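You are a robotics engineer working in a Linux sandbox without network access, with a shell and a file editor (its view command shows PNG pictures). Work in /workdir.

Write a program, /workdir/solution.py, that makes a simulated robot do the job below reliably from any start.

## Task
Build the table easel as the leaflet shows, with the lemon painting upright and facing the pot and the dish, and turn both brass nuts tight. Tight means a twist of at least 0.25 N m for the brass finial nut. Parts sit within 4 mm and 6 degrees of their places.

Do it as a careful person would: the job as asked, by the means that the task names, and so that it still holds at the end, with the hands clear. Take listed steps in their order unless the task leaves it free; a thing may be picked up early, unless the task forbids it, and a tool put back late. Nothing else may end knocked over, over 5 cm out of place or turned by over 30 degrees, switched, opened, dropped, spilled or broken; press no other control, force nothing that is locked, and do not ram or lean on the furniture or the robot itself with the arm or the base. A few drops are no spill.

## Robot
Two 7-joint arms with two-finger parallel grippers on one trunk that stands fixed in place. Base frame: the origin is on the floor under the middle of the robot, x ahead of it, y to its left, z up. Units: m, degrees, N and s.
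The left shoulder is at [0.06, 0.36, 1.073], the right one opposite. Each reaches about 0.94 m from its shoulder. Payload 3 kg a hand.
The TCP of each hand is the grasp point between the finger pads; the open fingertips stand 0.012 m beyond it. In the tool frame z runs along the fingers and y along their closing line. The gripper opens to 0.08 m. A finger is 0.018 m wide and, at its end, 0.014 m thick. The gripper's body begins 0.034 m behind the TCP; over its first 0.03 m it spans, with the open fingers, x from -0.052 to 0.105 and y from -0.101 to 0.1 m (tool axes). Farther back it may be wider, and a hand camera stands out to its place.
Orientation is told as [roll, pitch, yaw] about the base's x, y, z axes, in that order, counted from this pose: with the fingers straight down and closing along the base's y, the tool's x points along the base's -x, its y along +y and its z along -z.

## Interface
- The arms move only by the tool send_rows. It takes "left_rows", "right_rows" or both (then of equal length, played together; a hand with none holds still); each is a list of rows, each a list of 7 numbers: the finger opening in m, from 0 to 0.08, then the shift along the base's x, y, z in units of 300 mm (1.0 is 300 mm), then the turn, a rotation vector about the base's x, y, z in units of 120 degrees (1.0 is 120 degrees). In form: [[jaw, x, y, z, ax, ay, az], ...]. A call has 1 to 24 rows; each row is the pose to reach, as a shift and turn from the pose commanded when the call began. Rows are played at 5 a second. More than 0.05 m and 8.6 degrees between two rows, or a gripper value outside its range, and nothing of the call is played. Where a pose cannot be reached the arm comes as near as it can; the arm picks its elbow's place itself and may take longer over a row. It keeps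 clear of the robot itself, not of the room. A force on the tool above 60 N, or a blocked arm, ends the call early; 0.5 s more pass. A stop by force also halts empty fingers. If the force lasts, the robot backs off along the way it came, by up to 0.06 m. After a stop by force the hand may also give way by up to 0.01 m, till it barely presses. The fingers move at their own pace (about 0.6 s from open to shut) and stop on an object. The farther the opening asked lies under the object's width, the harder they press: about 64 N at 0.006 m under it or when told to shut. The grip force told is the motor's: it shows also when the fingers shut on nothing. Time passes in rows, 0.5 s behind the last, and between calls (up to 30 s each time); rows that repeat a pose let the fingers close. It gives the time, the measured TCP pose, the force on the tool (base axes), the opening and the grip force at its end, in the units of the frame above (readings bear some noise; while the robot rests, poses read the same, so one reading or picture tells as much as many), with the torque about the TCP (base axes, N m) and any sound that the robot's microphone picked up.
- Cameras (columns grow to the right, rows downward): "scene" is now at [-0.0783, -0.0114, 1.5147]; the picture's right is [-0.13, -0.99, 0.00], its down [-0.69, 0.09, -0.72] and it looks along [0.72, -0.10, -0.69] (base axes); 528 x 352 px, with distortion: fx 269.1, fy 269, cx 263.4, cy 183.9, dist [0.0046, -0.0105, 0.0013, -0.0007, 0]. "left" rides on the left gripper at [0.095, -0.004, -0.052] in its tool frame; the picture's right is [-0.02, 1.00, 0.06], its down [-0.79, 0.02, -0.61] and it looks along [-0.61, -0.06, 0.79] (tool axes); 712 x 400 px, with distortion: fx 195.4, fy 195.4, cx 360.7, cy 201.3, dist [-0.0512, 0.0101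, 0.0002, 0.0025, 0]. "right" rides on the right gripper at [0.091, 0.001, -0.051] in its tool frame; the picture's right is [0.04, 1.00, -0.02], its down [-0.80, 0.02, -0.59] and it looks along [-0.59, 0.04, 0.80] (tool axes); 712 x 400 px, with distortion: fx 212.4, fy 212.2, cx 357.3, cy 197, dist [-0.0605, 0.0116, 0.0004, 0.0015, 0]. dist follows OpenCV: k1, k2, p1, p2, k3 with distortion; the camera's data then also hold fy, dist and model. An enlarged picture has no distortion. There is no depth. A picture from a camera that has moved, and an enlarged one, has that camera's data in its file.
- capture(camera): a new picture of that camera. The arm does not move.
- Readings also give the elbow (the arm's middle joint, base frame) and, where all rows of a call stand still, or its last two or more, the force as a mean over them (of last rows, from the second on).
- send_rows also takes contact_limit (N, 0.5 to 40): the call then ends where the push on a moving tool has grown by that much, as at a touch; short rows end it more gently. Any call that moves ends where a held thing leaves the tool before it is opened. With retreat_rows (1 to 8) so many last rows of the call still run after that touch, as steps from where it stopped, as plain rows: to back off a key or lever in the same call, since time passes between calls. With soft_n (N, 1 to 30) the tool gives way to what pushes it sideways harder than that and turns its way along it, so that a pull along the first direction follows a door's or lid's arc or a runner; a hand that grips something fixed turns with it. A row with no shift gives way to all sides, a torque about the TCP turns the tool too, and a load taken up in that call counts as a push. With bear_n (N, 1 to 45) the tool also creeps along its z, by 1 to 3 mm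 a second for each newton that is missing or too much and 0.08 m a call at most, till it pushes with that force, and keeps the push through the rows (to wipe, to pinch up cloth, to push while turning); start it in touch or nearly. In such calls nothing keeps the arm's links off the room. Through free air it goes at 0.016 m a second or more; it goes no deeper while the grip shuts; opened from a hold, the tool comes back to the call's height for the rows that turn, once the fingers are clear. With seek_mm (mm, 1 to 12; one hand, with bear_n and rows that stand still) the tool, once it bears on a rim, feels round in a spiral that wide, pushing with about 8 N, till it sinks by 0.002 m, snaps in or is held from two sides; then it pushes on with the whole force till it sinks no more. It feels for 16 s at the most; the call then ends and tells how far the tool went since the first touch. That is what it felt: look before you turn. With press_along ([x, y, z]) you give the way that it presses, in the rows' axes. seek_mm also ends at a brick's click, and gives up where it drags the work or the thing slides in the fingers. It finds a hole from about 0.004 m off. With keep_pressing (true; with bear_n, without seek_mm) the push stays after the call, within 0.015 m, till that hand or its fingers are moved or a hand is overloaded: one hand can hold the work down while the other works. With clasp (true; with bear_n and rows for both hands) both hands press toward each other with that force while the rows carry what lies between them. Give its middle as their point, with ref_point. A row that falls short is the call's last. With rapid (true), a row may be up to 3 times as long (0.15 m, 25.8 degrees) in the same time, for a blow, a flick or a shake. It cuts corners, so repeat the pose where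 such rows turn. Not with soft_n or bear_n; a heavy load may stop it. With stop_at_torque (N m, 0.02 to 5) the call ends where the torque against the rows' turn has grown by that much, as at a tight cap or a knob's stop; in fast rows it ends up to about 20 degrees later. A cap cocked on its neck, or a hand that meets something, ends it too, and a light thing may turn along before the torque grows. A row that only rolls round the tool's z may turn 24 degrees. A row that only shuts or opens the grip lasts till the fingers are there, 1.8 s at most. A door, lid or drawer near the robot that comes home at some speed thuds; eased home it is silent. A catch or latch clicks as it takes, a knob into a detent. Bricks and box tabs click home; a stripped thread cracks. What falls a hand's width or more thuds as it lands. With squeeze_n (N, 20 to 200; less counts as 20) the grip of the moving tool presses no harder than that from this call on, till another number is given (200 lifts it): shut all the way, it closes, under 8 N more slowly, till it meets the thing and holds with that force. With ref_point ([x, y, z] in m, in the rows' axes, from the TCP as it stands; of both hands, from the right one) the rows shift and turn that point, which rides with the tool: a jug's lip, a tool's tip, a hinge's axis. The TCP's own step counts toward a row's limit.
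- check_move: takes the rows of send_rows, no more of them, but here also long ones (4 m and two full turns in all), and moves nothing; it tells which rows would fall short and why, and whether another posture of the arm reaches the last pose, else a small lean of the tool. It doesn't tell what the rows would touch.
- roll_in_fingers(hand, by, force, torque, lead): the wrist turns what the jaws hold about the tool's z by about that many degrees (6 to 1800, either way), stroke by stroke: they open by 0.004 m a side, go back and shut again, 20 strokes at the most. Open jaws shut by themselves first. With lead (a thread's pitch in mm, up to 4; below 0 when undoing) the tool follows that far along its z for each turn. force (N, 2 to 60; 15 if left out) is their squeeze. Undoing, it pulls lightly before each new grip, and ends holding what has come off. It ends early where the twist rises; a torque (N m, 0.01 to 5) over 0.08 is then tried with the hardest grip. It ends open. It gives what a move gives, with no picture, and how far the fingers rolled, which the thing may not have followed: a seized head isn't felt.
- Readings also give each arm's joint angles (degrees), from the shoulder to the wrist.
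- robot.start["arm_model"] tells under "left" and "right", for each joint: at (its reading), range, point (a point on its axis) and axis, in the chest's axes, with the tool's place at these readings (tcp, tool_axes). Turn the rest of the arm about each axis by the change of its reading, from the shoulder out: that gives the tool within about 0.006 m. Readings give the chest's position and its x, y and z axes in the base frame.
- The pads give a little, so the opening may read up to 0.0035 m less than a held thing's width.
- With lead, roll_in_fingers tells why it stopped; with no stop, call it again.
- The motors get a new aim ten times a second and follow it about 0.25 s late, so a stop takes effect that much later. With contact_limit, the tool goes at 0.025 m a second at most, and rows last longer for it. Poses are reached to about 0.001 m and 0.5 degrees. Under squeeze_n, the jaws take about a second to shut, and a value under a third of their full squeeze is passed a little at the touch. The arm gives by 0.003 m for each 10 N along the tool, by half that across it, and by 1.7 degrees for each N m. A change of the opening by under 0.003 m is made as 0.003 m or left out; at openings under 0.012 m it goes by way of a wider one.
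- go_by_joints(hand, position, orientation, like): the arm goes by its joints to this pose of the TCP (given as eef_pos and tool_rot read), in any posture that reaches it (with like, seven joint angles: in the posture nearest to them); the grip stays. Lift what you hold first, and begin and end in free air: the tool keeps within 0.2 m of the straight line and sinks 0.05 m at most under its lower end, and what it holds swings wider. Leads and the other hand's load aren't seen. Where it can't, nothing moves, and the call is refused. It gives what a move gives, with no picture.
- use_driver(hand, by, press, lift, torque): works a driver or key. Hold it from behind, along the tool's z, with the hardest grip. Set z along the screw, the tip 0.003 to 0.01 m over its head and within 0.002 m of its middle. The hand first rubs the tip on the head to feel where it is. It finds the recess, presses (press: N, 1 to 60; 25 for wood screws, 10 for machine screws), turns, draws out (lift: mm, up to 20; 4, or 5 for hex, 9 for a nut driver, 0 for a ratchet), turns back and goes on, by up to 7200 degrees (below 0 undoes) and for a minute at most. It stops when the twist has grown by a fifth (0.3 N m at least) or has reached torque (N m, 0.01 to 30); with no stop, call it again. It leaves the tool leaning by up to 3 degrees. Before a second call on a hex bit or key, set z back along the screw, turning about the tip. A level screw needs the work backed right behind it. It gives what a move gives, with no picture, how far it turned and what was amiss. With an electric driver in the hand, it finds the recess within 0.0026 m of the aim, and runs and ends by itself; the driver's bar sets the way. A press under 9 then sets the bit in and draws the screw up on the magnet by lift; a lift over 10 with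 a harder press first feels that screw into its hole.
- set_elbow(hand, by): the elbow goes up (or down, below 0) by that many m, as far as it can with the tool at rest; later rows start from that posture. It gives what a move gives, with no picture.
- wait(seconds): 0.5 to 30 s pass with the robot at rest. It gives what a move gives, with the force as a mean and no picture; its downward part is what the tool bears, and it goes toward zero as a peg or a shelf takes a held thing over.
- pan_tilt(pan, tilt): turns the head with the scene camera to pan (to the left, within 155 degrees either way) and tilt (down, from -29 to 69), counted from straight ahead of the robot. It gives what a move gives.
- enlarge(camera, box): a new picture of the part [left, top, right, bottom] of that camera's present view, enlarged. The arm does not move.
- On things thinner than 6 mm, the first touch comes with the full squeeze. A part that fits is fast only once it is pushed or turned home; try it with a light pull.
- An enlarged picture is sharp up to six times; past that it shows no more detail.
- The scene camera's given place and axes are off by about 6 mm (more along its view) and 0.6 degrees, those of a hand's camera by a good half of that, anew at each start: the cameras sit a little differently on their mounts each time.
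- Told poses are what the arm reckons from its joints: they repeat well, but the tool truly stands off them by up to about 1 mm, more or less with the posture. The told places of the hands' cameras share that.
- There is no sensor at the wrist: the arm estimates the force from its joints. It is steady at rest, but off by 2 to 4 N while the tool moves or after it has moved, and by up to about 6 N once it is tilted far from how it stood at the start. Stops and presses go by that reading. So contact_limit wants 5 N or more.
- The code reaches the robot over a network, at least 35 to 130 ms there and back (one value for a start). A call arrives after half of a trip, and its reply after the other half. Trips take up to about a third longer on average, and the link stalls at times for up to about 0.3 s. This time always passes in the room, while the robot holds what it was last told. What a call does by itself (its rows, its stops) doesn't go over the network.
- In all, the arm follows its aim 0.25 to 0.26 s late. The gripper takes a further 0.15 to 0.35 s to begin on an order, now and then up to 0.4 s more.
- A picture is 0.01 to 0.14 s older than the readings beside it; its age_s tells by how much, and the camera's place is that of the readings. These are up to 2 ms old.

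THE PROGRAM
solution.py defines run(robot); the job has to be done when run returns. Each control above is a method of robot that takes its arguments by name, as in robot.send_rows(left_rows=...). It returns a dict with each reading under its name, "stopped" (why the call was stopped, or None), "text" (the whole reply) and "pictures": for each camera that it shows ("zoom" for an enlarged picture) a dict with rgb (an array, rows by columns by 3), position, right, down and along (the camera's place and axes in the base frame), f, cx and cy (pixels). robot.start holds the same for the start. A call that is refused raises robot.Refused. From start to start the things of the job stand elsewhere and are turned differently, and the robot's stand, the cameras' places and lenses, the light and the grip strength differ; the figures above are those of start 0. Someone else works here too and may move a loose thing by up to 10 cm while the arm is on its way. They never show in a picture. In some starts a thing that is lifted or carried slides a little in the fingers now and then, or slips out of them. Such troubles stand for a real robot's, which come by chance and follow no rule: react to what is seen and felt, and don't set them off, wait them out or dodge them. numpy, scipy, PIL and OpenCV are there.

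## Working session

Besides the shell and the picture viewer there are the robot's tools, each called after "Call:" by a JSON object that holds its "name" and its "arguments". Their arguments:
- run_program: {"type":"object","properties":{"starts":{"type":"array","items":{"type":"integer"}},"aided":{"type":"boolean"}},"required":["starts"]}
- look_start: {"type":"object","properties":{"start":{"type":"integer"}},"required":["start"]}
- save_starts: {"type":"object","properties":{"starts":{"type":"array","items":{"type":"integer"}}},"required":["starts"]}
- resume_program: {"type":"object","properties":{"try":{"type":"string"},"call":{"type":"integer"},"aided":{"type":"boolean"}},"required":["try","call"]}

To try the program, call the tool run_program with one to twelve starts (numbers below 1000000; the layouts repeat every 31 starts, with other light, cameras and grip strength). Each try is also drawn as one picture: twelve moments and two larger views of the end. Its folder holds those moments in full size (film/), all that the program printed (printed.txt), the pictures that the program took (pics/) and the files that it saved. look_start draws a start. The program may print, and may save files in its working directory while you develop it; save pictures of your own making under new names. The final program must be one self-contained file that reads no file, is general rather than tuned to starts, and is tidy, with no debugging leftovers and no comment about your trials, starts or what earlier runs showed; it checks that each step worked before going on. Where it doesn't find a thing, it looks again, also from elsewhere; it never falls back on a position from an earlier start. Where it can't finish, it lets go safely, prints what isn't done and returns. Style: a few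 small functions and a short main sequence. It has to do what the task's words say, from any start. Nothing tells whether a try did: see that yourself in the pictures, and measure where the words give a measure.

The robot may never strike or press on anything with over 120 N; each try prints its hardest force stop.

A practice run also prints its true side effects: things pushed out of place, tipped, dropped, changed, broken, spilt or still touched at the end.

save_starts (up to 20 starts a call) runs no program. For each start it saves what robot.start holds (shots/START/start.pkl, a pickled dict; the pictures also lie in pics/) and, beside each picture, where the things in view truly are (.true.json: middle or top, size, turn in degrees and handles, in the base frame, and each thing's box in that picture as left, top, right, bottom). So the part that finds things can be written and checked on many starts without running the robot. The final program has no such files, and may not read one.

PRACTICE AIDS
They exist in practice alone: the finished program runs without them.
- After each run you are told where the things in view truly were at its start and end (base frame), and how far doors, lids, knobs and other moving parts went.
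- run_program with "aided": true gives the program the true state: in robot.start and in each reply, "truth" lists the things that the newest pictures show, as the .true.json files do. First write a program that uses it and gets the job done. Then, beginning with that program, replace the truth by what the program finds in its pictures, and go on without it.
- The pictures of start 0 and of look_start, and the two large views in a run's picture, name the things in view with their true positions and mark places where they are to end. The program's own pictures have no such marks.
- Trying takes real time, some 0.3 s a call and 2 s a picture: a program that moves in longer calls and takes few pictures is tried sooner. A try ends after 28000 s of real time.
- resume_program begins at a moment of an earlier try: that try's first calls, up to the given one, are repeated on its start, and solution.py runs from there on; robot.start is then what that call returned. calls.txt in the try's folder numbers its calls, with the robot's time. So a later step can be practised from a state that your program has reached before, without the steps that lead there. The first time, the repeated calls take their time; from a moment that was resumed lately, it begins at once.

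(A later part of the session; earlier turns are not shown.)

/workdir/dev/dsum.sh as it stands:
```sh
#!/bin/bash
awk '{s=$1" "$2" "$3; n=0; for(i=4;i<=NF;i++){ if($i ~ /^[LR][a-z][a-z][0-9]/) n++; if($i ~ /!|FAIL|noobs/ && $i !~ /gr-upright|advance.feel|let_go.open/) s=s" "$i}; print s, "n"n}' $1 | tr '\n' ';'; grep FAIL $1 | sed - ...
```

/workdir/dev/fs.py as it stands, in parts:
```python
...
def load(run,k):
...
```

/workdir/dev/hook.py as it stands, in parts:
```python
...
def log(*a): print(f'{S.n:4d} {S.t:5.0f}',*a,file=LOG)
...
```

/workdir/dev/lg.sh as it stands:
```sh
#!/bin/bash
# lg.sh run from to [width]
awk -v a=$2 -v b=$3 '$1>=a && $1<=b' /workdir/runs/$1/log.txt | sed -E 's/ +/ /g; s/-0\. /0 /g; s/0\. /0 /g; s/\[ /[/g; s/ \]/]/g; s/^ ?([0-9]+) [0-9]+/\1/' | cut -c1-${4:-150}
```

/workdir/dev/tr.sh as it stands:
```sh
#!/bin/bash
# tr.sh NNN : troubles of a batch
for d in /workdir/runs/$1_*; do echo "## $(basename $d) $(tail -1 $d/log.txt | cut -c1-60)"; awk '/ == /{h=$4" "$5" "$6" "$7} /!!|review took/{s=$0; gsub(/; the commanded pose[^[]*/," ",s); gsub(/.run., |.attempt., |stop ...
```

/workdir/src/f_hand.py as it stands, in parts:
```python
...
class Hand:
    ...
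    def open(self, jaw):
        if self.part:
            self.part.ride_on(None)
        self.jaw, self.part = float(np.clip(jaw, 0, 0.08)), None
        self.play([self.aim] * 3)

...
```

Call:
{"name": "run_program", "arguments": {"starts": [249,250,253,258,260,262,263,264,265,266,268,269], "aided": false}}

```text
start 249: the program ran to its end; ended at 2300 s after 1552 calls; force stops 1, the hardest at 60 N; side effects: none; picture: runs/058_start249/film.png
truly, at the start (base frame, m): easel base middle [0.741, 0.011, 0.752], turned -101.0 degrees; easel upright middle [0.803, -0.167, 0.849], turned 107.0 degrees; easel brace middle [0.75, -0.183, 0.782], turned -73.0 degrees; ledge peg middle [0.63, -0.239, 0.743], turned 161.0 degrees; easel upright middle [0.819, -0.219, 0.849], turned 107.0 degrees; easel brace middle [0.765, -0.235, 0.782], turned -73.0 degrees; ledge peg middle [0.583, -0.199, 0.743], turned -75.0 degrees; easel ledge middle [0.803, 0.219, 0.747], turned 170.0 degrees; lemon painting middle [0.605, 0.224, 0.785], turned 94.0 degrees; dark clamp bar middle [0.796, 0.145, 0.746], turned 163.0 degrees; easel head rail middle [0.764, 0.339, 0.745], turned -4.0 degrees; blue water pot middle [0.687, -0.327, 0.758], turned -9.0 degrees; white paint dish middle [0.887, -0.286, 0.748], turned 3.0 degrees; brass finial nut middle [0.599, -0.078, 0.745], turned -107.0 degrees; brass finial nut middle [0.69, -0.377, 0.745], turned -88.0 degrees; slotted block middle [0.605, 0.224, 0.749], turned -86.0 degrees
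truly, at the end (base frame, m): easel base middle [0.741, 0.01, 0.752], turned -101.0 degrees; easel upright middle [0.778, 0.076, 0.849], turned 78.0 degrees; easel brace middle [0.812, 0.069, 0.778], turned -101.0 degrees; ledge peg middle [0.745, -0.064, 0.814], turned -103.0 degrees; easel upright middle [0.75, -0.065, 0.849], turned -103.0 degrees; easel brace middle [0.784, -0.072, 0.778], turned -101.0 degrees; ledge peg middle [0.773, 0.077, 0.814], turned -102.0 degrees; easel ledge middle [0.764, 0.006, 0.826], turned 79.0 degrees; lemon painting middle [0.764, 0.005, 0.865], turned -101.0 degrees; dark clamp bar middle [0.764, 0.006, 0.91], turned -101.0 degrees; easel head rail middle [0.764, 0.006, 0.939], turned -101.0 degrees; blue water pot middle [0.691, 0.054, 0.777], turned -41.0 degrees; white paint dish middle [0.679, -0.007, 0.767], turned 20.0 degrees; brass finial nut middle [0.778, 0.076, 0.951], turned -81.0 degrees; brass finial nut middle [0.75, -0.065, 0.951], turned -117.0 degrees; slotted block middle [0.605, 0.224, 0.749], turned -86.0 degrees

start 250: the program ran to its end; ended at 2234 s after 1347 calls; force stops 0; side effects: none; picture: runs/058_start250/film.png
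truly, at the start (base frame, m): easel base middle [0.701, 0.014, 0.745], turned -89.0 degrees; easel upright middle [0.892, -0.192, 0.839], turned 78.0 degrees; easel brace middle [0.839, -0.18, 0.775], turned -102.0 degrees; ledge peg middle [0.736, -0.352, 0.737], turned -38.0 degrees; easel upright middle [0.881, -0.243, 0.839], turned 78.0 degrees; easel brace middle [0.828, -0.231, 0.775], turned 77.0 degrees; ledge peg middle [0.669, -0.127, 0.737], turned 172.0 degrees; easel ledge middle [0.798, 0.253, 0.74], turned -7.0 degrees; lemon painting middle [0.592, 0.24, 0.778], turned 79.0 degrees; dark clamp bar middle [0.77, 0.156, 0.74], turned -8.0 degrees; easel head rail middle [0.745, 0.35, 0.739], turned -19.0 degrees; blue water pot middle [0.646, -0.292, 0.752], turned 15.0 degrees; white paint dish middle [0.723, -0.234, 0.741], turned -41.0 degrees; brass finial nut middle [0.563, -0.194, 0.739], turned -99.0 degrees; brass finial nut middle [0.653, -0.209, 0.739], turned -114.0 degrees; slotted block middle [0.592, 0.24, 0.742], turned -101.0 degrees
truly, at the end (base frame, m): easel base middle [0.7, 0.013, 0.745], turned -90.0 degrees; easel upright middle [0.724, -0.057, 0.839], turned 88.0 degrees; easel brace middle [0.757, 0.083, 0.771], turned -90.0 degrees; ledge peg middle [0.718, -0.057, 0.806], turned -92.0 degrees; easel upright middle [0.723, 0.083, 0.839], turned -91.0 degrees; easel brace middle [0.757, -0.057, 0.771], turned -90.0 degrees; ledge peg middle [0.718, 0.083, 0.806], turned -91.0 degrees; easel ledge middle [0.724, 0.013, 0.817], turned -90.0 degrees; lemon painting middle [0.724, 0.013, 0.855], turned -90.0 degrees; dark clamp bar middle [0.724, 0.013, 0.899], turned -90.0 degrees; easel head rail middle [0.724, 0.013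, 0.927], turned -90.0 degrees; blue water pot middle [0.645, 0.044, 0.77], turned -13.0 degrees; white paint dish middle [0.645, -0.016, 0.76], turned -72.0 degrees; brass finial nut middle [0.723, 0.083, 0.939], turned -11.0 degrees; brass finial nut middle [0.724, -0.057, 0.939], turned -100.0 degrees

start 253: the program ran to its end; ended at 845 s after 572 calls; force stops 0; side effects: easel post is still touched; picture: runs/058_start253/film.png
truly, at the start (base frame, m): easel base middle [0.675, 0.11, 0.75], turned -76.0 degrees; easel upright middle [0.777, -0.045, 0.846], turned 78.0 degrees; easel brace middle [0.722, -0.034, 0.781], turned -102.0 degrees; ledge peg middle [0.608, -0.041, 0.742], turned -111.0 degrees; easel upright middle [0.766, -0.098, 0.846], turned 78.0 degrees; easel brace middle [0.712, -0.087, 0.781], turned -102.0 degrees; ledge peg middle [0.646, -0.149, 0.742], turned 179.0 degrees; easel ledge middle [0.744, 0.367, 0.746], turned 9.0 degrees; lemon painting middle [0.576, 0.35, 0.784], turned 124.0 degrees; dark clamp bar middle [0.75, 0.278, 0.745], turned 12.0 degrees; easel head rail middle [0.751, 0.424, 0.744], turned 4.0 degrees; blue water pot middle [0.754, -0.166, 0.757], turned -7.0 degrees; white paint dish middle [0.752, -0.267, 0.747], turned 7.0 degrees; brass finial nut middle [0.612, -0.111, 0.744], turned -80.0 degrees; brass finial nut middle [0.684, -0.268, 0.744], turned -87.0 degrees; slotted block middle [0.576, 0.35, 0.748], turned -56.0 degrees
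truly, at the end (base frame, m): easel base middle [0.615, 0.068, 0.75], turned -103.0 degrees; easel upright middle [0.624, -0.006, 0.847], turned 77.0 degrees; easel brace middle [0.655, -0.015, 0.777], turned -103.0 degrees; ledge peg middle [0.65, 0.133, 0.812], turned -103.0 degrees; easel upright middle [0.655, 0.132, 0.846], turned 77.0 degrees; easel brace middle [0.688, 0.124, 0.777], turned -103.0 degrees; ledge peg middle [0.618, -0.005, 0.812], turned -104.0 degrees; easel ledge middle [0.744, 0.367, 0.746], turned 9.0 degrees; lemon painting middle [0.576, 0.35, 0.784], turned 124.0 degrees; dark clamp bar middle [0.75, 0.278, 0.745], turned 12.0 degrees; easel head rail middle [0.751, 0.424, 0.744], turned 4.0 degrees; blue water pot middle [0.754, -0.166, 0.757], turned -7.0 degrees; white paint dish middle [0.752, -0.267, 0.747], turned 7.0 degrees; brass finial nut middle [0.612, -0.111, 0.744], turned -80.0 degrees; brass finial nut middle [0.684, -0.268, 0.744], turned -87.0 degrees; parts block middle [0.74, -0.066, 0.752], turned -101.0 degrees
Stopped: left hand: out of reach. Not done: peg, ledge, painting, clamp, rail, nut, nut, dish, pot

start 258: the program ran to its end; ended at 2286 s after 1405 calls; force stops 0; side effects: none; picture: runs/058_start258/film.png
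truly, at the start (base frame, m): easel base middle [0.707, -0.015, 0.744], turned -82.0 degrees; easel upright middle [0.961, -0.168, 0.839], turned 71.0 degrees; easel brace middle [0.91, -0.15, 0.774], turned -109.0 degrees; ledge peg middle [0.652, -0.174, 0.736], turned -99.0 degrees; easel upright middle [0.944, -0.217, 0.839], turned 71.0 degrees; easel brace middle [0.893, -0.2, 0.774], turned -109.0 degrees; ledge peg middle [0.583, -0.195, 0.736], turned -102.0 degrees; easel ledge middle [0.779, 0.232, 0.74], turned 4.0 degrees; lemon painting middle [0.616, 0.239, 0.777], turned 122.0 degrees; dark clamp bar middle [0.784, 0.164, 0.739], turned 7.0 degrees; easel head rail middle [0.804, 0.331, 0.738], turned -29.0 degrees; blue water pot middle [0.808, -0.187, 0.751], turned -4.0 degrees; white paint dish middle [0.573, -0.265, 0.741], turned -44.0 degrees; brass finial nut middle [0.573, -0.123, 0.738], turned -87.0 degrees; brass finial nut middle [0.718, -0.279, 0.738], turned -78.0 degrees; slotted block middle [0.616, 0.239, 0.741], turned -58.0 degrees
truly, at the end (base frame, m): easel base middle [0.707, -0.017, 0.744], turned -84.0 degrees; easel upright middle [0.738, -0.084, 0.839], turned -85.0 degrees; easel brace middle [0.772, -0.081, 0.771], turned -84.0 degrees; ledge peg middle [0.733, -0.085, 0.805], turned -85.0 degrees; easel upright middle [0.723, 0.055, 0.839], turned -85.0 degrees; easel brace middle [0.756, 0.059, 0.771], turned -84.0 degrees; ledge peg middle [0.718, 0.055, 0.805], turned -85.0 degrees; easel ledge middle [0.731, -0.015, 0.816], turned -84.0 degrees; lemon painting middle [0.731, -0.015, 0.855], turned -83.0 degrees; dark clamp bar middle [0.731, -0.015, 0.898], turned -84.0 degrees; easel head rail middle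 [0.731, -0.015, 0.926], turned -83.0 degrees; blue water pot middle [0.649, 0.009, 0.77], turned -57.0 degrees; white paint dish middle [0.655, -0.052, 0.759], turned -68.0 degrees; brass finial nut middle [0.723, 0.055, 0.939], turned -131.0 degrees; brass finial nut middle [0.738, -0.084, 0.939], turned 171.0 degrees

start 260: the program ran to its end; ended at 1967 s after 1221 calls; force stops 0; side effects: none; picture: runs/058_start260/film.png
truly, at the start (base frame, m): easel base middle [0.814, 0.088, 0.745], turned -69.0 degrees; easel upright middle [0.817, -0.103, 0.843], turned 172.0 degrees; easel brace middle [0.762, -0.096, 0.776], turned -98.0 degrees; ledge peg middle [0.604, -0.042, 0.737], turned -59.0 degrees; easel upright middle [0.81, -0.157, 0.843], turned 82.0 degrees; easel brace middle [0.755, -0.149, 0.776], turned -98.0 degrees; ledge peg middle [0.675, -0.124, 0.737], turned -69.0 degrees; easel ledge middle [0.763, 0.267, 0.74], turned 15.0 degrees; lemon painting middle [0.585, 0.288, 0.779], turned 116.0 degrees; dark clamp bar middle [0.723, 0.369, 0.74], turned -12.0 degrees; easel head rail middle [0.706, 0.473, 0.739], turned 28.0 degrees; blue water pot middle [0.714, -0.247, 0.752], turned -4.0 degrees; white paint dish middle [0.808, -0.281, 0.741], turned 18.0 degrees; brass finial nut middle [0.606, -0.147, 0.739], turned -65.0 degrees; brass finial nut middle [0.596, -0.187, 0.739], turned -98.0 degrees; slotted block middle [0.585, 0.288, 0.742], turned -64.0 degrees
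truly, at the end (base frame, m): easel base middle [0.816, 0.089, 0.745], turned -69.0 degrees; easel upright middle [0.864, 0.03, 0.842], turned -71.0 degrees; easel brace middle [0.897, 0.042, 0.772], turned -69.0 degrees; ledge peg middle [0.859, 0.028, 0.808], turned -71.0 degrees; easel upright middle [0.813, 0.165, 0.842], turned 110.0 degrees; easel brace middle [0.846, 0.177, 0.772], turned -69.0 degrees; ledge peg middle [0.808, 0.163, 0.808], turned -70.0 degrees; easel ledge middle [0.839, 0.098, 0.819], turned -69.0 degrees; lemon painting middle [0.839, 0.098, 0.859], turned -69.0 degrees; dark clamp bar middle [0.839, 0.097, 0.904], turned -69.0 degrees; easel head rail middle [0.839, 0.097, 0.933], turned -69.0 degrees; blue water pot middle [0.752, 0.099, 0.771], turned -3.0 degrees; white paint dish middle [0.773, 0.041, 0.761], turned 11.0 degrees; brass finial nut middle [0.864, 0.03, 0.945], turned 33.0 degrees; brass finial nut middle [0.813, 0.165, 0.945], turned 76.0 degrees; slotted block middle [0.585, 0.288, 0.742], turned -64.0 degrees

start 262: the program ran to its end; ended at 2235 s after 1368 calls; force stops 1, the hardest at 60 N; side effects: none; picture: runs/058_start262/film.png
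truly, at the start (base frame, m): easel base middle [0.782, 0.081, 0.76], turned -101.0 degrees; easel upright middle [0.827, -0.089, 0.859], turned 74.0 degrees; easel brace middle [0.773, -0.073, 0.792], turned -106.0 degrees; ledge peg middle [0.597, 0.008, 0.752], turned -129.0 degrees; easel upright middle [0.812, -0.141, 0.859], turned 74.0 degrees; easel brace middle [0.758, -0.126, 0.792], turned -106.0 degrees; ledge peg middle [0.574, -0.06, 0.752], turned -141.0 degrees; easel ledge middle [0.761, 0.319, 0.755], turned 172.0 degrees; lemon painting middle [0.569, 0.26, 0.794], turned 85.0 degrees; dark clamp bar middle [0.742, 0.257, 0.755], turned -180.0 degrees; easel head rail middle [0.676, 0.416, 0.754], turned 31.0 degrees; blue water pot middle [0.676, -0.223, 0.767], turned 9.0 degrees; white paint dish middle [0.822, -0.294, 0.756], turned 6.0 degrees; brass finial nut middle [0.604, -0.247, 0.754], turned -57.0 degrees; brass finial nut middle [0.607, -0.157, 0.754], turned -71.0 degrees; slotted block middle [0.569, 0.26, 0.757], turned -95.0 degrees
truly, at the end (base frame, m): easel base middle [0.782, 0.08, 0.76], turned -101.0 degrees; easel upright middle [0.791, 0.003, 0.859], turned -103.0 degrees; easel brace middle [0.825, -0.004, 0.788], turned -101.0 degrees; ledge peg middle [0.786, 0.004, 0.824], turned -103.0 degrees; easel upright middle [0.82, 0.147, 0.859], turned 77.0 degrees; easel brace middle [0.855, 0.139, 0.788], turned -102.0 degrees; ledge peg middle [0.815, 0.148, 0.824], turned -103.0 degrees; easel ledge middle [0.806, 0.075, 0.835], turned 79.0 degrees; lemon painting middle [0.806, 0.074, 0.875], turned -101.0 degrees; dark clamp bar middle [0.806, 0.075, 0.921], turned 79.0 degrees; easel head rail middle [0.806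, 0.075, 0.95], turned -101.0 degrees; blue water pot middle [0.732, 0.124, 0.787], turned -50.0 degrees; white paint dish middle [0.719, 0.063, 0.776], turned -41.0 degrees; brass finial nut middle [0.82, 0.147, 0.963], turned 48.0 degrees; brass finial nut middle [0.791, 0.003, 0.963], turned 36.0 degrees; slotted block middle [0.569, 0.26, 0.757], turned -95.0 degrees

start 263: the program ran to its end; ended at 1836 s after 1100 calls; force stops 1, the hardest at 60 N; side effects: none; picture: runs/058_start263/film.png
truly, at the start (base frame, m): easel base middle [0.743, -0.064, 0.745], turned -95.0 degrees; easel upright middle [0.771, -0.252, 0.844], turned 61.0 degrees; easel brace middle [0.721, -0.225, 0.776], turned -119.0 degrees; ledge peg middle [0.576, -0.117, 0.736], turned -105.0 degrees; easel upright middle [0.744, -0.3, 0.844], turned 61.0 degrees; easel brace middle [0.694, -0.273, 0.776], turned -119.0 degrees; ledge peg middle [0.862, -0.332, 0.736], turned 5.0 degrees; easel ledge middle [0.799, 0.107, 0.74], turned -1.0 degrees; lemon painting middle [0.653, 0.194, 0.779], turned 114.0 degrees; dark clamp bar middle [0.797, 0.194, 0.739], turned -12.0 degrees; easel head rail middle [0.785, 0.288, 0.738], turned -19.0 degrees; blue water pot middle [0.696, -0.351, 0.752], turned -29.0 degrees; white paint dish middle [0.571, -0.385, 0.741], turned 41.0 degrees; brass finial nut middle [0.535, -0.246, 0.738], turned -78.0 degrees; brass finial nut middle [0.59, -0.222, 0.738], turned -75.0 degrees; slotted block middle [0.653, 0.194, 0.742], turned -66.0 degrees
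truly, at the end (base frame, m): easel base middle [0.743, -0.058, 0.745], turned -99.0 degrees; easel upright middle [0.756, -0.135, 0.844], turned 81.0 degrees; easel brace middle [0.792, -0.14, 0.772], turned -98.0 degrees; ledge peg middle [0.773, 0.012, 0.808], turned -99.0 degrees; easel upright middle [0.778, 0.011, 0.844], turned 81.0 degrees; easel brace middle [0.813, 0.006, 0.772], turned -98.0 degrees; ledge peg middle [0.751, -0.134, 0.808], turned -99.0 degrees; easel ledge middle [0.768, -0.062, 0.82], turned -98.0 degrees; lemon painting middle [0.768, -0.062, 0.861], turned -98.0 degrees; dark clamp bar middle [0.767, -0.062, 0.906], turned -98.0 degrees; easel head rail middle [0.767, -0.062, 0.936], turned -98.0 degrees; blue water pot middle [0.69, -0.017, 0.771], turned -60.0 degrees; white paint dish middle [0.681, -0.078, 0.76], turned 23.0 degrees; brass finial nut middle [0.778, 0.011, 0.949], turned -138.0 degrees; brass finial nut middle [0.756, -0.135, 0.949], turned 120.0 degrees

start 264: the program ran to its end; ended at 2041 s after 1214 calls; force stops 0; side effects: none; picture: runs/058_start264/film.png
truly, at the start (base frame, m): easel base middle [0.741, -0.104, 0.742], turned -115.0 degrees; easel upright middle [0.811, -0.3, 0.837], turned 169.0 degrees; easel brace middle [0.758, -0.291, 0.772], turned -99.0 degrees; ledge peg middle [0.595, -0.1, 0.734], turned -140.0 degrees; easel upright middle [0.803, -0.351, 0.837], turned 81.0 degrees; easel brace middle [0.749, -0.342, 0.772], turned -99.0 degrees; ledge peg middle [0.56, -0.313, 0.734], turned -6.0 degrees; easel ledge middle [0.777, 0.08, 0.738], turned -8.0 degrees; lemon painting middle [0.631, 0.182, 0.775], turned 68.0 degrees; dark clamp bar middle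 [0.842, 0.128, 0.737], turned -15.0 degrees; easel head rail middle [0.791, 0.222, 0.736], turned 8.0 degrees; blue water pot middle [0.652, -0.344, 0.749], turned -15.0 degrees; white paint dish middle [0.571, -0.177, 0.739], turned 6.0 degrees; brass finial nut middle [0.881, -0.338, 0.736], turned -105.0 degrees; brass finial nut middle [0.579, -0.361, 0.736], turned -107.0 degrees; slotted block middle [0.631, 0.182, 0.74], turned -112.0 degrees
truly, at the end (base frame, m): easel base middle [0.741, -0.105, 0.742], turned -115.0 degrees; easel upright middle [0.732, -0.178, 0.837], turned -117.0 degrees; easel brace middle [0.763, -0.193, 0.768], turned -115.0 degrees; ledge peg middle [0.728, -0.176, 0.803], turned -117.0 degrees; easel upright middle [0.792, -0.052, 0.837], turned 63.0 degrees; easel brace middle [0.822, -0.066, 0.768], turned -115.0 degrees; ledge peg middle [0.787, -0.049, 0.803], turned -117.0 degrees; easel ledge middle [0.762, -0.115, 0.814], turned -115.0 degrees; lemon painting middle [0.762, -0.116, 0.852], turned -116.0 degrees; dark clamp bar middle [0.762, -0.115, 0.896], turned -115.0 degrees; easel head rail middle [0.763, -0.115, 0.924], turned -115.0 degrees; blue water pot middle [0.705, -0.053, 0.768], turned -72.0 degrees; white paint dish middle [0.679, -0.106, 0.757], turned -51.0 degrees; brass finial nut middle [0.732, -0.178, 0.936], turned -52.0 degrees; brass finial nut middle [0.792, -0.052, 0.936], turned -14.0 degrees

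start 265: the program ran to its end; ended at 1926 s after 1174 calls; force stops 0; side effects: none; picture: runs/058_start265/film.png
truly, at the start (base frame, m): easel base middle [0.768, -0.022, 0.761], turned -106.0 degrees; easel upright middle [0.814, -0.233, 0.86], turned 89.0 degrees; easel brace middle [0.757, -0.231, 0.792], turned -91.0 degrees; ledge peg middle [0.652, -0.403, 0.752], turned 24.0 degrees; easel upright middle [0.813, -0.287, 0.86], turned 89.0 degrees; easel brace middle [0.756, -0.286, 0.792], turned -91.0 degrees; ledge peg middle [0.668, -0.181, 0.752], turned -110.0 degrees; easel ledge middle [0.793, 0.135, 0.756], turned -15.0 degrees; lemon painting middle [0.633, 0.224, 0.795], turned 91.0 degrees; dark clamp bar middle [0.828, 0.197, 0.755], turned -26.0 degrees; easel head rail middle [0.785, 0.281, 0.754], turned -5.0 degrees; blue water pot middle [0.685, -0.358, 0.768], turned -20.0 degrees; white paint dish middle [0.831, -0.367, 0.757], turned -30.0 degrees; brass finial nut middle [0.568, -0.339, 0.754], turned -106.0 degrees; brass finial nut middle [0.615, -0.116, 0.754], turned -64.0 degrees; slotted block middle [0.633, 0.224, 0.758], turned -89.0 degrees
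truly, at the end (base frame, m): easel base middle [0.768, -0.023, 0.761], turned -107.0 degrees; easel upright middle [0.77, -0.101, 0.86], turned -109.0 degrees; easel brace middle [0.804, -0.111, 0.788], turned -107.0 degrees; ledge peg middle [0.765, -0.099, 0.824], turned -109.0 degrees; easel upright middle [0.812, 0.04, 0.86], turned 72.0 degrees; easel brace middle [0.846, 0.03, 0.788], turned -107.0 degrees; ledge peg middle [0.807, 0.041, 0.824], turned -108.0 degrees; easel ledge middle [0.791, -0.031, 0.836], turned -107.0 degrees; lemon painting middle [0.792, -0.032, 0.876], turned -107.0 degrees; dark clamp bar middle [0.791, -0.031, 0.922], turned -107.0 degrees; easel head rail middle [0.791, -0.03, 0.951], turned -106.0 degrees; blue water pot middle [0.722, 0.025, 0.787], turned -59.0 degrees; white paint dish middle [0.704, -0.034, 0.777], turned -46.0 degrees; brass finial nut middle [0.77, -0.101, 0.964], turned 67.0 degrees; brass finial nut middle [0.812, 0.04, 0.964], turned 133.0 degrees; slotted block middle [0.633, 0.224, 0.758], turned -89.0 degrees

start 266: the program ran to its end; ended at 2034 s after 1258 calls; force stops 1, the hardest at 60 N; side effects: none; picture: runs/058_start266/film.png
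truly, at the start (base frame, m): easel base middle [0.73, 0.016, 0.743], turned -79.0 degrees; easel upright middle [0.888, -0.171, 0.84], turned 92.0 degrees; easel brace middle [0.832, -0.173, 0.773], turned -88.0 degrees; ledge peg middle [0.732, -0.138, 0.734], turned -89.0 degrees; easel upright middle [0.89, -0.224, 0.84], turned 92.0 degrees; easel brace middle [0.834, -0.227, 0.773], turned -88.0 degrees; ledge peg middle [0.601, -0.258, 0.734], turned 171.0 degrees; easel ledge middle [0.772, 0.272, 0.738], turned -179.0 degrees; lemon painting middle [0.613, 0.334, 0.776], turned 76.0 degrees; dark clamp bar middle [0.765, 0.175, 0.737], turned 166.0 degrees; easel head rail middle [0.785, 0.332, 0.736], turned -2.0 degrees; blue water pot middle [0.746, -0.245, 0.749], turned 14.0 degrees; white paint dish middle [0.82, -0.307, 0.739], turned -12.0 degrees; brass finial nut middle [0.598, -0.17, 0.736], turned -112.0 degrees; brass finial nut middle [0.659, -0.309, 0.736], turned -110.0 degrees; slotted block middle [0.613, 0.334, 0.74], turned -104.0 degrees
truly, at the end (base frame, m): easel base middle [0.73, 0.015, 0.743], turned -79.0 degrees; easel upright middle [0.74, 0.09, 0.84], turned -81.0 degrees; easel brace middle [0.774, 0.097, 0.77], turned -79.0 degrees; ledge peg middle [0.734, 0.09, 0.805], turned -81.0 degrees; easel upright middle [0.767, -0.051, 0.84], turned -81.0 degrees; easel brace middle [0.801, -0.045, 0.77], turned -79.0 degrees; ledge peg middle [0.761, -0.052, 0.805], turned -81.0 degrees; easel ledge middle [0.753, 0.02, 0.816], turned 101.0 degrees; lemon painting middle [0.754, 0.02, 0.856], turned -79.0 degrees; dark clamp bar middle [0.753, 0.019, 0.9], turned 101.0 degrees; easel head rail middle [0.754, 0.02, 0.929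], turned -79.0 degrees; blue water pot middle [0.668, 0.036, 0.769], turned -33.0 degrees; white paint dish middle [0.68, -0.024, 0.758], turned -50.0 degrees; brass finial nut middle [0.74, 0.09, 0.942], turned 163.0 degrees; brass finial nut middle [0.767, -0.051, 0.942], turned 175.0 degrees; slotted block middle [0.613, 0.334, 0.74], turned -104.0 degrees

start 268: the program ran to its end; ended at 1920 s after 1184 calls; force stops 0; side effects: none; picture: runs/058_start268/film.png
truly, at the start (base frame, m): easel base middle [0.773, 0.061, 0.748], turned -88.0 degrees; easel upright middle [0.854, -0.105, 0.849], turned 96.0 degrees; easel brace middle [0.796, -0.111, 0.78], turned -84.0 degrees; ledge peg middle [0.722, -0.312, 0.74], turned -22.0 degrees; easel upright middle [0.86, -0.16, 0.849], turned 96.0 degrees; easel brace middle [0.803, -0.167, 0.78], turned -84.0 degrees; ledge peg middle [0.593, -0.162, 0.74], turned -86.0 degrees; easel ledge middle [0.757, 0.308, 0.743], turned -166.0 degrees; lemon painting middle [0.6, 0.355, 0.783], turned -76.0 degrees; dark clamp bar middle [0.725, 0.221, 0.743], turned -179.0 degrees; easel head rail middle [0.765, 0.387, 0.742], turned 4.0 degrees; blue water pot middle [0.687, -0.246, 0.755], turned -1.0 degrees; white paint dish middle [0.914, -0.244, 0.744], turned -43.0 degrees; brass finial nut middle [0.613, -0.224, 0.742], turned -75.0 degrees; brass finial nut middle [0.644, -0.11, 0.742], turned -119.0 degrees; slotted block middle [0.6, 0.355, 0.745], turned -76.0 degrees
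truly, at the end (base frame, m): easel base middle [0.772, 0.063, 0.748], turned -89.0 degrees; easel upright middle [0.796, 0.138, 0.849], turned -90.0 degrees; easel brace middle [0.834, -0.011, 0.776], turned -89.0 degrees; ledge peg middle [0.793, -0.011, 0.813], turned -91.0 degrees; easel upright middle [0.798, -0.011, 0.849], turned -90.0 degrees; easel brace middle [0.832, 0.139, 0.776], turned -89.0 degrees; ledge peg middle [0.79, 0.139, 0.813], turned -90.0 degrees; easel ledge middle [0.797, 0.064, 0.825], turned 91.0 degrees; lemon painting middle [0.798, 0.064, 0.866], turned -89.0 degrees; dark clamp bar middle [0.797, 0.064, 0.913], turned 91.0 degrees; easel head rail middle [0.797, 0.064, 0.943], turned -89.0 degrees; blue water pot middle [0.712, 0.096, 0.775], turned -26.0 degrees; white paint dish middle [0.714, 0.032, 0.764], turned -9.0 degrees; brass finial nut middle [0.798, -0.011, 0.956], turned 169.0 degrees; brass finial nut middle [0.796, 0.138, 0.956], turned 74.0 degrees; slotted block middle [0.6, 0.355, 0.745], turned -76.0 degrees

start 269: the program ran to its end; ended at 1910 s after 1213 calls; force stops 0; side effects: none; picture: runs/058_start269/film.png
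truly, at the start (base frame, m): easel base middle [0.685, -0.069, 0.751], turned -98.0 degrees; easel upright middle [0.844, -0.272, 0.845], turned 73.0 degrees; easel brace middle [0.792, -0.256, 0.781], turned -107.0 degrees; ledge peg middle [0.695, -0.254, 0.743], turned -116.0 degrees; easel upright middle [0.828, -0.322, 0.845], turned 72.0 degrees; easel brace middle [0.777, -0.306, 0.781], turned -107.0 degrees; ledge peg middle [0.532, -0.246, 0.743], turned -18.0 degrees; easel ledge middle [0.755, 0.105, 0.746], turned -17.0 degrees; lemon painting middle [0.644, 0.257, 0.783], turned 70.0 degrees; dark clamp bar middle [0.788, 0.152, 0.746], turned -15.0 degrees; easel head rail middle [0.791, 0.213, 0.745], turned -19.0 degrees; blue water pot middle [0.663, -0.328, 0.757], turned 0.0 degrees; white paint dish middle [0.77, -0.445, 0.747], turned -25.0 degrees; brass finial nut middle [0.594, -0.206, 0.745], turned -56.0 degrees; brass finial nut middle [0.585, -0.307, 0.745], turned -105.0 degrees; slotted block middle [0.644, 0.257, 0.748], turned -110.0 degrees
truly, at the end (base frame, m): easel base middle [0.686, -0.07, 0.751], turned -98.0 degrees; easel upright middle [0.7, -0.142, 0.845], turned -99.0 degrees; easel brace middle [0.733, -0.146, 0.777], turned -98.0 degrees; ledge peg middle [0.694, -0.141, 0.811], turned -99.0 degrees; easel upright middle [0.718, -0.004, 0.845], turned 81.0 degrees; easel brace middle [0.751, -0.008, 0.777], turned -98.0 degrees; ledge peg middle [0.713, -0.003, 0.811], turned -99.0 degrees; easel ledge middle [0.709, -0.073, 0.823], turned -98.0 degrees; lemon painting middle [0.709, -0.072, 0.861], turned -98.0 degrees; dark clamp bar middle [0.709, -0.073, 0.904], turned -98.0 degrees; easel head rail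 middle [0.709, -0.073, 0.932], turned -98.0 degrees; blue water pot middle [0.635, -0.031, 0.776], turned -39.0 degrees; white paint dish middle [0.627, -0.09, 0.766], turned -33.0 degrees; brass finial nut middle [0.718, -0.004, 0.944], turned -131.0 degrees; brass finial nut middle [0.7, -0.142, 0.944], turned 177.0 degrees; slotted block middle [0.644, 0.257, 0.748], turned -110.0 degrees
```

```bash
cd /workdir; dev/tr.sh 058 150; dev/dsum.sh /tmp/dryA.txt; echo; grep -h -B2 "passed its limit" runs/058_*/log.txt | cut -c1-120; for d in runs/058_*; do grep TIGHT $d/log.txt | awk '{printf "%s ",$4}'; echo -n "| "; done
```

```text
## 058_start249 1552  2300 END elb 0.3772 real 3292 cpu 126
[9 fit peg 1] 667 911 review took 10 new [] missing []
   669 911 !! the peg is not where it should be [sits, shows_up, sight, measure]
   669 911 !! the peg does not sit in its place [<module>, fit]
   724 984 !! the peg does not sit in its place [<module>, fit]
[13 fit rail 0] 985 1337 !! the rail is not where it should be [fetch, lift, take, measure]
  1019 1367 review took 10 new [(rail, array([791.9, 247. , 739.2]), 0)] missing []
[15 fit nut 1]1257 1801 !! the nut slipped in the fingers [move, follow, play, note]
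  1294 1835 review took 10 new [(nut, array([ 677.8, -371. , 738.8]), 0)] missing []
## 058_start250 1347  2234 END elb 0.3779 real 3552 cpu 123
[5 fit brace -1] 227 326 !! the brace slipped in the fingers [travel, follow, play, note]
   263 363 review took 10 new [(brace, array([ 867. , -323. , 739.4]), 90)] missing []
[9 fit peg 1] 609 900 !! the peg is not where it should be [fetch, lift, take, measure]
   646 938 review took 10 new [(peg, array([ 577.3, -398.4, 737.4]), 0)] missing []
## 058_start253  572   844 END elb 0.408 real 1072 cpu 74
[9 fit peg 1] 560 821 !! left hand: out of reach [push_home, let_go, move, follow]
   562 824 !! left hand: out of reach [free_hands, let_go, move, follow]
   564 826 !! left hand: out of reach [free_hands, let_go, move, follow]
   566 828 !! left hand: out of reach [free_hands, let_go, move, follow]
[10 free_hands real 1027] 566 828 !! left hand: there is no clear way [review, look_round, go_home, travel]
   568 840 !! left hand: out of reach [free_hands, let_go, move, follow]
   570 842 !! left hand: out of reach [free_hands, let_go, move, follow]
   572 844 !! left hand: out of reach [free_hands, let_go, move, follow]
## 058_start258 1405  2285 END elb 0.3801 real 3134 cpu 116
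[14 fit nut -1]1110 1593 !! the nut does not go in [fit, set_in]
## 058_start260 1221  1967 END elb 0.4081 real 3106 cpu 109
## 058_start262 1368  2235 END elb 0.4042 real 3293 cpu 208
[1 survey real 3] 43 63 !! left hand: there is no clear way [survey, touch_table, travel]
   79 121 !! left hand: there is no clear way [survey, touch_table, travel]
[2 slide_base real 377] 163 241 !! the peg is not where it should be [put_aside, lift, take, measure]
   199 273 review took 10 new [(peg, array([589.1, 59.5, 751.1]), 0)] missing []
[13 fit rail 0] 941 1332 !! the rail slipped in the fingers [set_in, travel, swing, note]
   977 1365 review took 10 new [(rail, array([646.1, 371.4, 747. ]), 0)] missing []
## 058_start263 1100  1836 END elb 0.3791 real 2845 cpu 103
## 058_start264 1214  2041 END elb 0.375 real 3203 cpu 117
## 058_start265 1174  1926 END elb 0.3829 real 2841 cpu 101
## 058_start266 1258  2034 END elb 0.382 real 3120 cpu 114
[2 slide_base real 249] 114 178 !! the base slipped in the fingers [slide_base, follow, play, note]
   131 199 !! the base is not where it should be [slide_base, take, measure]
   166 232 review took 10 new [] missing []
[6 fit brace 1] 403 559 !! right hand: the arm met something [move, follow, play, note]
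   404 560 !! right hand: the arm met something [travel, follow, play, note]
## 058_start268 1184  1920 END elb 0.4 real 3033 cpu 95
[2 slide_base real 221] 63 83 !! the nut is not where it should be [put_aside, lift, take, measure]
   97 113 review took 10 new [(nut, array([631.3, -17.8, 736.1]), 0)] missing []
## 058_start269 1213  1909 END elb 0.375 real 2790 cpu 104
[13 fit rail 0] 830 1133 !! the rail is not where it should be [fetch, lift, take, measure]
   864 1166 review took 10 new [(rail, array([758.2, 136.4, 739.9]), 0)] missing []
0 80s 1362 n31;1 44s 1209 n28;2 134s 1147 !pe8 n26;3 152s 1267 n30;4 45s 1159 n27;5 74s 1216 n27;6 93s 1301 n31;7 57s 1242 !pe7 n29;8 53s 1163 n27;9 52s 1174 n28;10 65s 1328 !pull n33;11 83s 1171 n27;12 50s 1248 !gr-peg@lift0/lift/move/follow n30;13 63s 1227 n28;14 81s 1253 n29;15 46s 1107 n25;16 68s 1313 !pe7 n32;17 51s 1197 n27;18 41s 1218 n28;19 83s 1254 n31;20 41s 1192 !pe7 n27;21 67s 1291 n29;22 41s 1076 n24;23 46s 1179 n27;24 67s 1330 n32;25 47s 1281 !pull !br8 n29;26 53s 1342 !di9 n31;27 49s 1288 !pe7 n30;28 38s 1262 n29;29 44s 1150 !br7 n26;30 44s 1131 n26;
 586   817   feel right False short [-0.4  0.7 -0.1] F [0.2, -2.2, 1.1]
 587   819  grip right upright 15.5/15.3 [  0.6   0.7 186.1] [167.    1.1   4.9  -0. ] 31.1
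 588   821    > send_rows stopped in row 5 (right hand): the force on the tool passed its limit at 60 N (the readings ar
--
 228   319   meas | bas [-0.2  0.6  0.   0.   0.   0. ] a100
 230   326   feel left False short [ 0.2 -0.2 -0.1] F [-0.3, 1.7, -0.6]
 231   328    > send_rows stopped in row 5 (left hand): the force on the tool passed its limit at 60 N (the readings are
--
  98   132   feel left True short [-0.1  0.3 -5.2] F [0.4, 0.8, 1.2]
  99   134  grip left base 15.6/16.7 [ -4.5 -59.1   6.1] [-4.8  0.  -0.   0. ] 60.1
 102   146    > send_rows stopped in row 1 (left hand): the force on the tool passed its limit at 60 N (the readings are
--
 107   158   meas | bas [-0.6 -0.7  0.   0.   0.   0. ] a100
 109   164   feel left False short [-0.2  0.1 -0.1] F [1.0, -0.4, -0.1]
 110   166    > send_rows stopped in row 5 (left hand): the force on the tool passed its limit at 60 N (the readings are
0.45 0.36 0.46 0.45 0.4 0.31 | 0.23 0.57 0.29 0.42 0.43 | | 0.66 0.63 | 0.54 0.43 0.67 0.44 0.55 | 0.56 0.58 | 0.68 0.55 | 0.58 0.55 | 0.69 0.57 | 0.6 0.74 | 0.46 0.59 0.58 | 0.63 0.62 | 
```

```bash
cd /workdir; dev/lg.sh 058_start253 500 600 260
```

```text
503 meas | peg [-1.1 -0.8 0.9 -0.6 0.4 0] a88,0
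506 feel right True short [0.2 -0.1 -16.5] F [0.3, 0.5, 0.3]
519 meas | peg [-0.8 2.5 0 0 0 -0.3] a94
521 feel left False short [-0.1 0 -0.3] F [0.8, 0.4, 0.5]
523 feel left True short [0.5 0.3 -6.1] F [-0.1, 0.2, 0.9]
524 grip left peg 18.2/18.7 [0.5 -15.1 11.] [-30.6 -17.9 -30.3 0] 44.9
539 meas | peg [2. -1.2 -2.9 0.4 1.1 0.1] a88,82
542 meas | bas [-0.2 0 -0.2 0 0 0.1] a96,89 | peg [0.2 0.3 -0.6 0.4 0.7 0.1] a92,88
542 meas | upr [-0.2 0 0 0 0 0.1] a90,76
549 feel right False short [0.6 0.2 0.4] F [-0.9, 0.6, 1.2]
550 grip right upright 15.2/15.1 [0.3 -0.6 185.7] [166.8 1.1 4.9 0] 45.0
553 meas | bas [0.4 0.6 -0.3 0 0 0] a76,74 | peg [-0.1 0.1 0.3 0 0 0] a100,0
553 meas | upr [0 0 0 -0.5 0.7 0] a94,74
556 line [0.1 0.5 -0.2] [-0.1 -0.1 0.3]
557 > send_rows the left tool went since the first touch: [0.0194, -0.0046, 0.0008] | stopped in row 3 (left hand): it sank and bears again, or is held from two sides
558 feel left False short [0 0 0.] F [-2.6, 0.1, 0.4]
558 advance peg from [0.6 25.3 -0.1 -2.9 0 -0.5] to 26.58257010247134 got 26.6
560 > send_rows left hand out of reach, approached as far as the arm can: row 2 (row 2: the arm would meet the other arm; short by 0.007 m and 0.0 degrees)
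560 !! TROUBLE left hand: out of reach ['push_home', 'let_go', 'move', 'follow']
560 free_hands
562 > send_rows left hand out of reach, approached as far as the arm can: row 1 (row 1: the arm would meet the other arm; short by 0.008 m and 0.0 degrees)
562 !! TROUBLE left hand: out of reach ['free_hands', 'let_go', 'move', 'follow']
562 free_hands
564 > send_rows left hand out of reach, approached as far as the arm can: row 1 (row 1: the arm would meet the other arm; short by 0.007 m and 0.0 degrees)
564 !! TROUBLE left hand: out of reach ['free_hands', 'let_go', 'move', 'follow']
564 free_hands
566 > send_rows left hand out of reach, approached as far as the arm can: row 1 (row 1: the arm would meet the other arm; short by 0.007 m and 0.0 degrees)
566 !! TROUBLE left hand: out of reach ['free_hands', 'let_go', 'move', 'follow']
566 == 10 free_hands real 1027 cpu 65
566 !! TROUBLE left hand: there is no clear way ['review', 'look_round', 'go_home', 'travel']
566 free_hands
568 > send_rows left hand out of reach, approached as far as the arm can: row 2 (row 2: the arm would meet the other arm; short by 0.007 m and 0.0 degrees)
568 !! TROUBLE left hand: out of reach ['free_hands', 'let_go', 'move', 'follow']
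568 free_hands
570 > send_rows left hand out of reach, approached as far as the arm can: row 1 (row 1: the arm would meet the other arm; short by 0.007 m and 0.0 degrees)
570 !! TROUBLE left hand: out of reach ['free_hands', 'let_go', 'move', 'follow']
570 free_hands
572 > send_rows left hand out of reach, approached as far as the arm can: row 1 (row 1: the arm would meet the other arm; short by 0.008 m and 0.0 degrees)
572 !! TROUBLE left hand: out of reach ['free_hands', 'let_go', 'move', 'follow']
572 END elb 0.408 real 1072 cpu 74
```

```bash
cd /workdir; dev/lg.sh 058_start266 385 425 230; dev/lg.sh 058_start262 226 236 200;  dev/lg.sh 058_start249 580 750 150 | grep -v "meas | upr\|meas | bas"
```

```text
388 put_aside brace
393 meas | bra [-0.2 -0.5 0 0 0 -0.5] a90
395 feel right False short [0.5 0.1 -0.4] F [-0.5, -1.1, 2.4]
396 grip right brace 11.4/11.6 [0.1 -12.4 33.5] [2.3 0.2 -9.8 0] 58.5
402 meas | bra [0.3 0.1 0.8 -0.2 -1.5 -0.4] a96,96
403 > send_rows the right forearm leant on something, up to 36 N
403 !! TROUBLE right hand: the arm met something ['move', 'follow', 'play', 'note']
403 free_hands
403 park 
404 > send_rows the right forearm leant on something, up to 36 N
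404 !! TROUBLE right hand: the arm met something ['travel', 'follow', 'play', 'note']
404 free_hands
404 park 
411 meas | bra [0 0 -0.8 -0.8 0.7 0.1] a91,70
414 feel right True short [-0.3 -0.5 -15.1] F [-0.5, -0.2, -0.4]
423 put_aside brace
228 meas | bas [-0.2 0.6 0 0 0 0] a100
230 feel left False short [0.2 -0.2 -0.1] F [-0.3, 1.7, -0.6]
231 > send_rows stopped in row 5 (left hand): the force on the tool passed its limit at 60 N (the readings are from after the stop)
232 feel left True short [-0.7 0.2 -5.9] F [-1.0, 0.8, 0.4]
233 grip left base 15.3/16.6 [-4.1 -58.6 8.] [-10.9 0.8 4.7 0] 61.7
586 feel right False short [-0.4 0.7 -0.1] F [0.2, -2.2, 1.1]
587 grip right upright 15.5/15.3 [0.6 0.7 186.1] [167. 1.1 4.9 0] 31.1
588 > send_rows stopped in row 5 (right hand): the force on the tool passed its limit at 60 N (the readings are from after the stop)
592 line [0.3 -0.2 0.2]
593 > send_rows the left tool went since the first touch: [0.0058, -0.0004, -0.0001] | stopped in row 3 (left hand): it sank and bears again, or is he
594 feel left False short [4.1 0.7 -0.8] F [-13.8, 3.8, 1.6]
595 advance peg from [-0.7 9.1 -0.8 -1.1 0 -0.5] to 19 got 14.0
598 meas | peg [-3.2 2.2 -0.2 -0.3 -0.9 0] a90
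620 SITS peg [0.1 15.6 -1.6 3. 0 -0.1]
667 review took 10 new [] missing []
669 !! TROUBLE the peg is not where it should be ['sits', 'shows_up', 'sight', 'measure']
669 !! TROUBLE the peg does not sit in its place ['<module>', 'run', 'attempt', 'fit']
669 free_hands
673 SITS peg [-0.4 -19.1 -2.7 3.4 0.1 0.1]
683 feel right False short [0.4 0.4 0.3] F [-1.3, -1.6, 1.9]
684 grip right upright 15.5/15.3 [0.4 8.8 179.9] [-13. 4.4 19.7 0] 30.8
686 meas | peg [0 0.2 0.6 -0.1 0.1 -0.2] a95
708 SITS peg [0.4 -5.9 -4.1 -1. 0 -0.6]
724 SITS peg [-3.4 -12.6 -6.2 0.4 1.1 0.9]
724 !! TROUBLE the peg does not sit in its place ['<module>', 'run', 'attempt', 'fit']
724 free_hands
728 SITS peg [-0.5 -14.5 -1.6 2.6 -0.8 -0.3]
738 feel right False short [-0.1 -0.2 0.1] F [-1.2, -1.3, 1.5]
739 grip right upright 15.5/15.3 [-0.3 9.1 180] [-12.5 4.4 19.6 0] 30.7
741 meas | peg [-1.2 0.6 0.3 0.6 0.4 0.4] a97
```

```bash
cd /workdir; cat > dev/tq.py <<'EOF'
import pickle,sys,re,numpy as np
def arm(run):
    f=open(f'/workdir/runs/{run}/arm.pkl','rb'); A={}
    try:
        while 1: n,d=pickle.load(f); A[n]=d
    except EOFError: return A
if __name__=='__main__':
  for run in sys.argv[1:]:
    A=arm(run); L=open(f'/workdir/runs/{run}/log.txt').read().split('\n')
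    for a,b in zip(L,L[1:]):
        if 'TIGHT' in b and 'grip' in a:
            n0,n1,h=int(a.split()[0]),int(b.split()[0]),a.split()[3]
            print(run[-3:],h[0],a.split()[-1],A[n0][h+'_width'],' '.join(f"{A[n][h+'_torque'][2]*100:.0f}"+'|'*(n==n0) for n in range(n0-2,n1+3) if n in A))
EOF
python dev/tq.py 058_start249 058_start250 058_start262
```

```text
249 l 30.4 0.0222 25 13 9| 54 38 35 29 6 35 52 55 54 52 39 37 41 23 23 49 58 52 45 42 32 20 13 23
249 l 30.5 0.0218 13 23 27| 50 30 33 30 32 29 24 42 48 50 56 42 28 34 25 16 30 50 59 40 27 9 6 16
249 l 31.1 0.0215 6 16 7| 42 59 42 41 36 34 33 33 21 33 61 59 48 45 41 47 38 24 33 50 62 35 23 16
249 r 31.3 0.0218 1 3 2| 7 16 33 48 44 37 32 41 35 27 20 13 21 39 32 23 24 21 20 12 10 5 4 0
249 r 31.3 0.0222 4 0 -1| 18 6 8 9 22 33 30 30 31 29 24 13 1 18 36 37 40 40 32 27 24 22 9 8
249 r 31.0 0.0222 9 8 9| 34 27 22 14 30 39 39 37 28 32 24 21 16 21 39 39 39 24 17 11 15 -1 -2 -3
250 l 39.1 0.0213 -3 11 9| 1 5 20 23 30 26 19 14 8 10 -1 -18 21 20 30 29 34 9 13 5 1 -1 -3 -17
250 l 39.3 0.0214 -3 -17 -8| 15 6 1 5 27 40 7 3 -14
250 r 39.3 0.021 2 13 15| -4 31 33 41 35 34 27 18 24 19 8 32 42 30 23 40 24 28 6 0 17 9 3 3
250 r 39.0 0.0213 3 3 7| 3 2 30 45 38 33 35 19 11 11 9 23 24 38 37 35 32 19 15 9 -2 -2 -4 -1
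250 r 38.7 0.0214 -4 -1 3| 9 12 2 22 37 42 12 14 17 11 17 2 19 41 15 31 17 31 3 2 -4 -5 -11 -11
262 l 62.3 0.0211 20 24 28| 55 60 67 58 74 80 41 24 27
262 r 62.0 0.0218 1 -6 -8| 18 38 32 52 9 18 3
```

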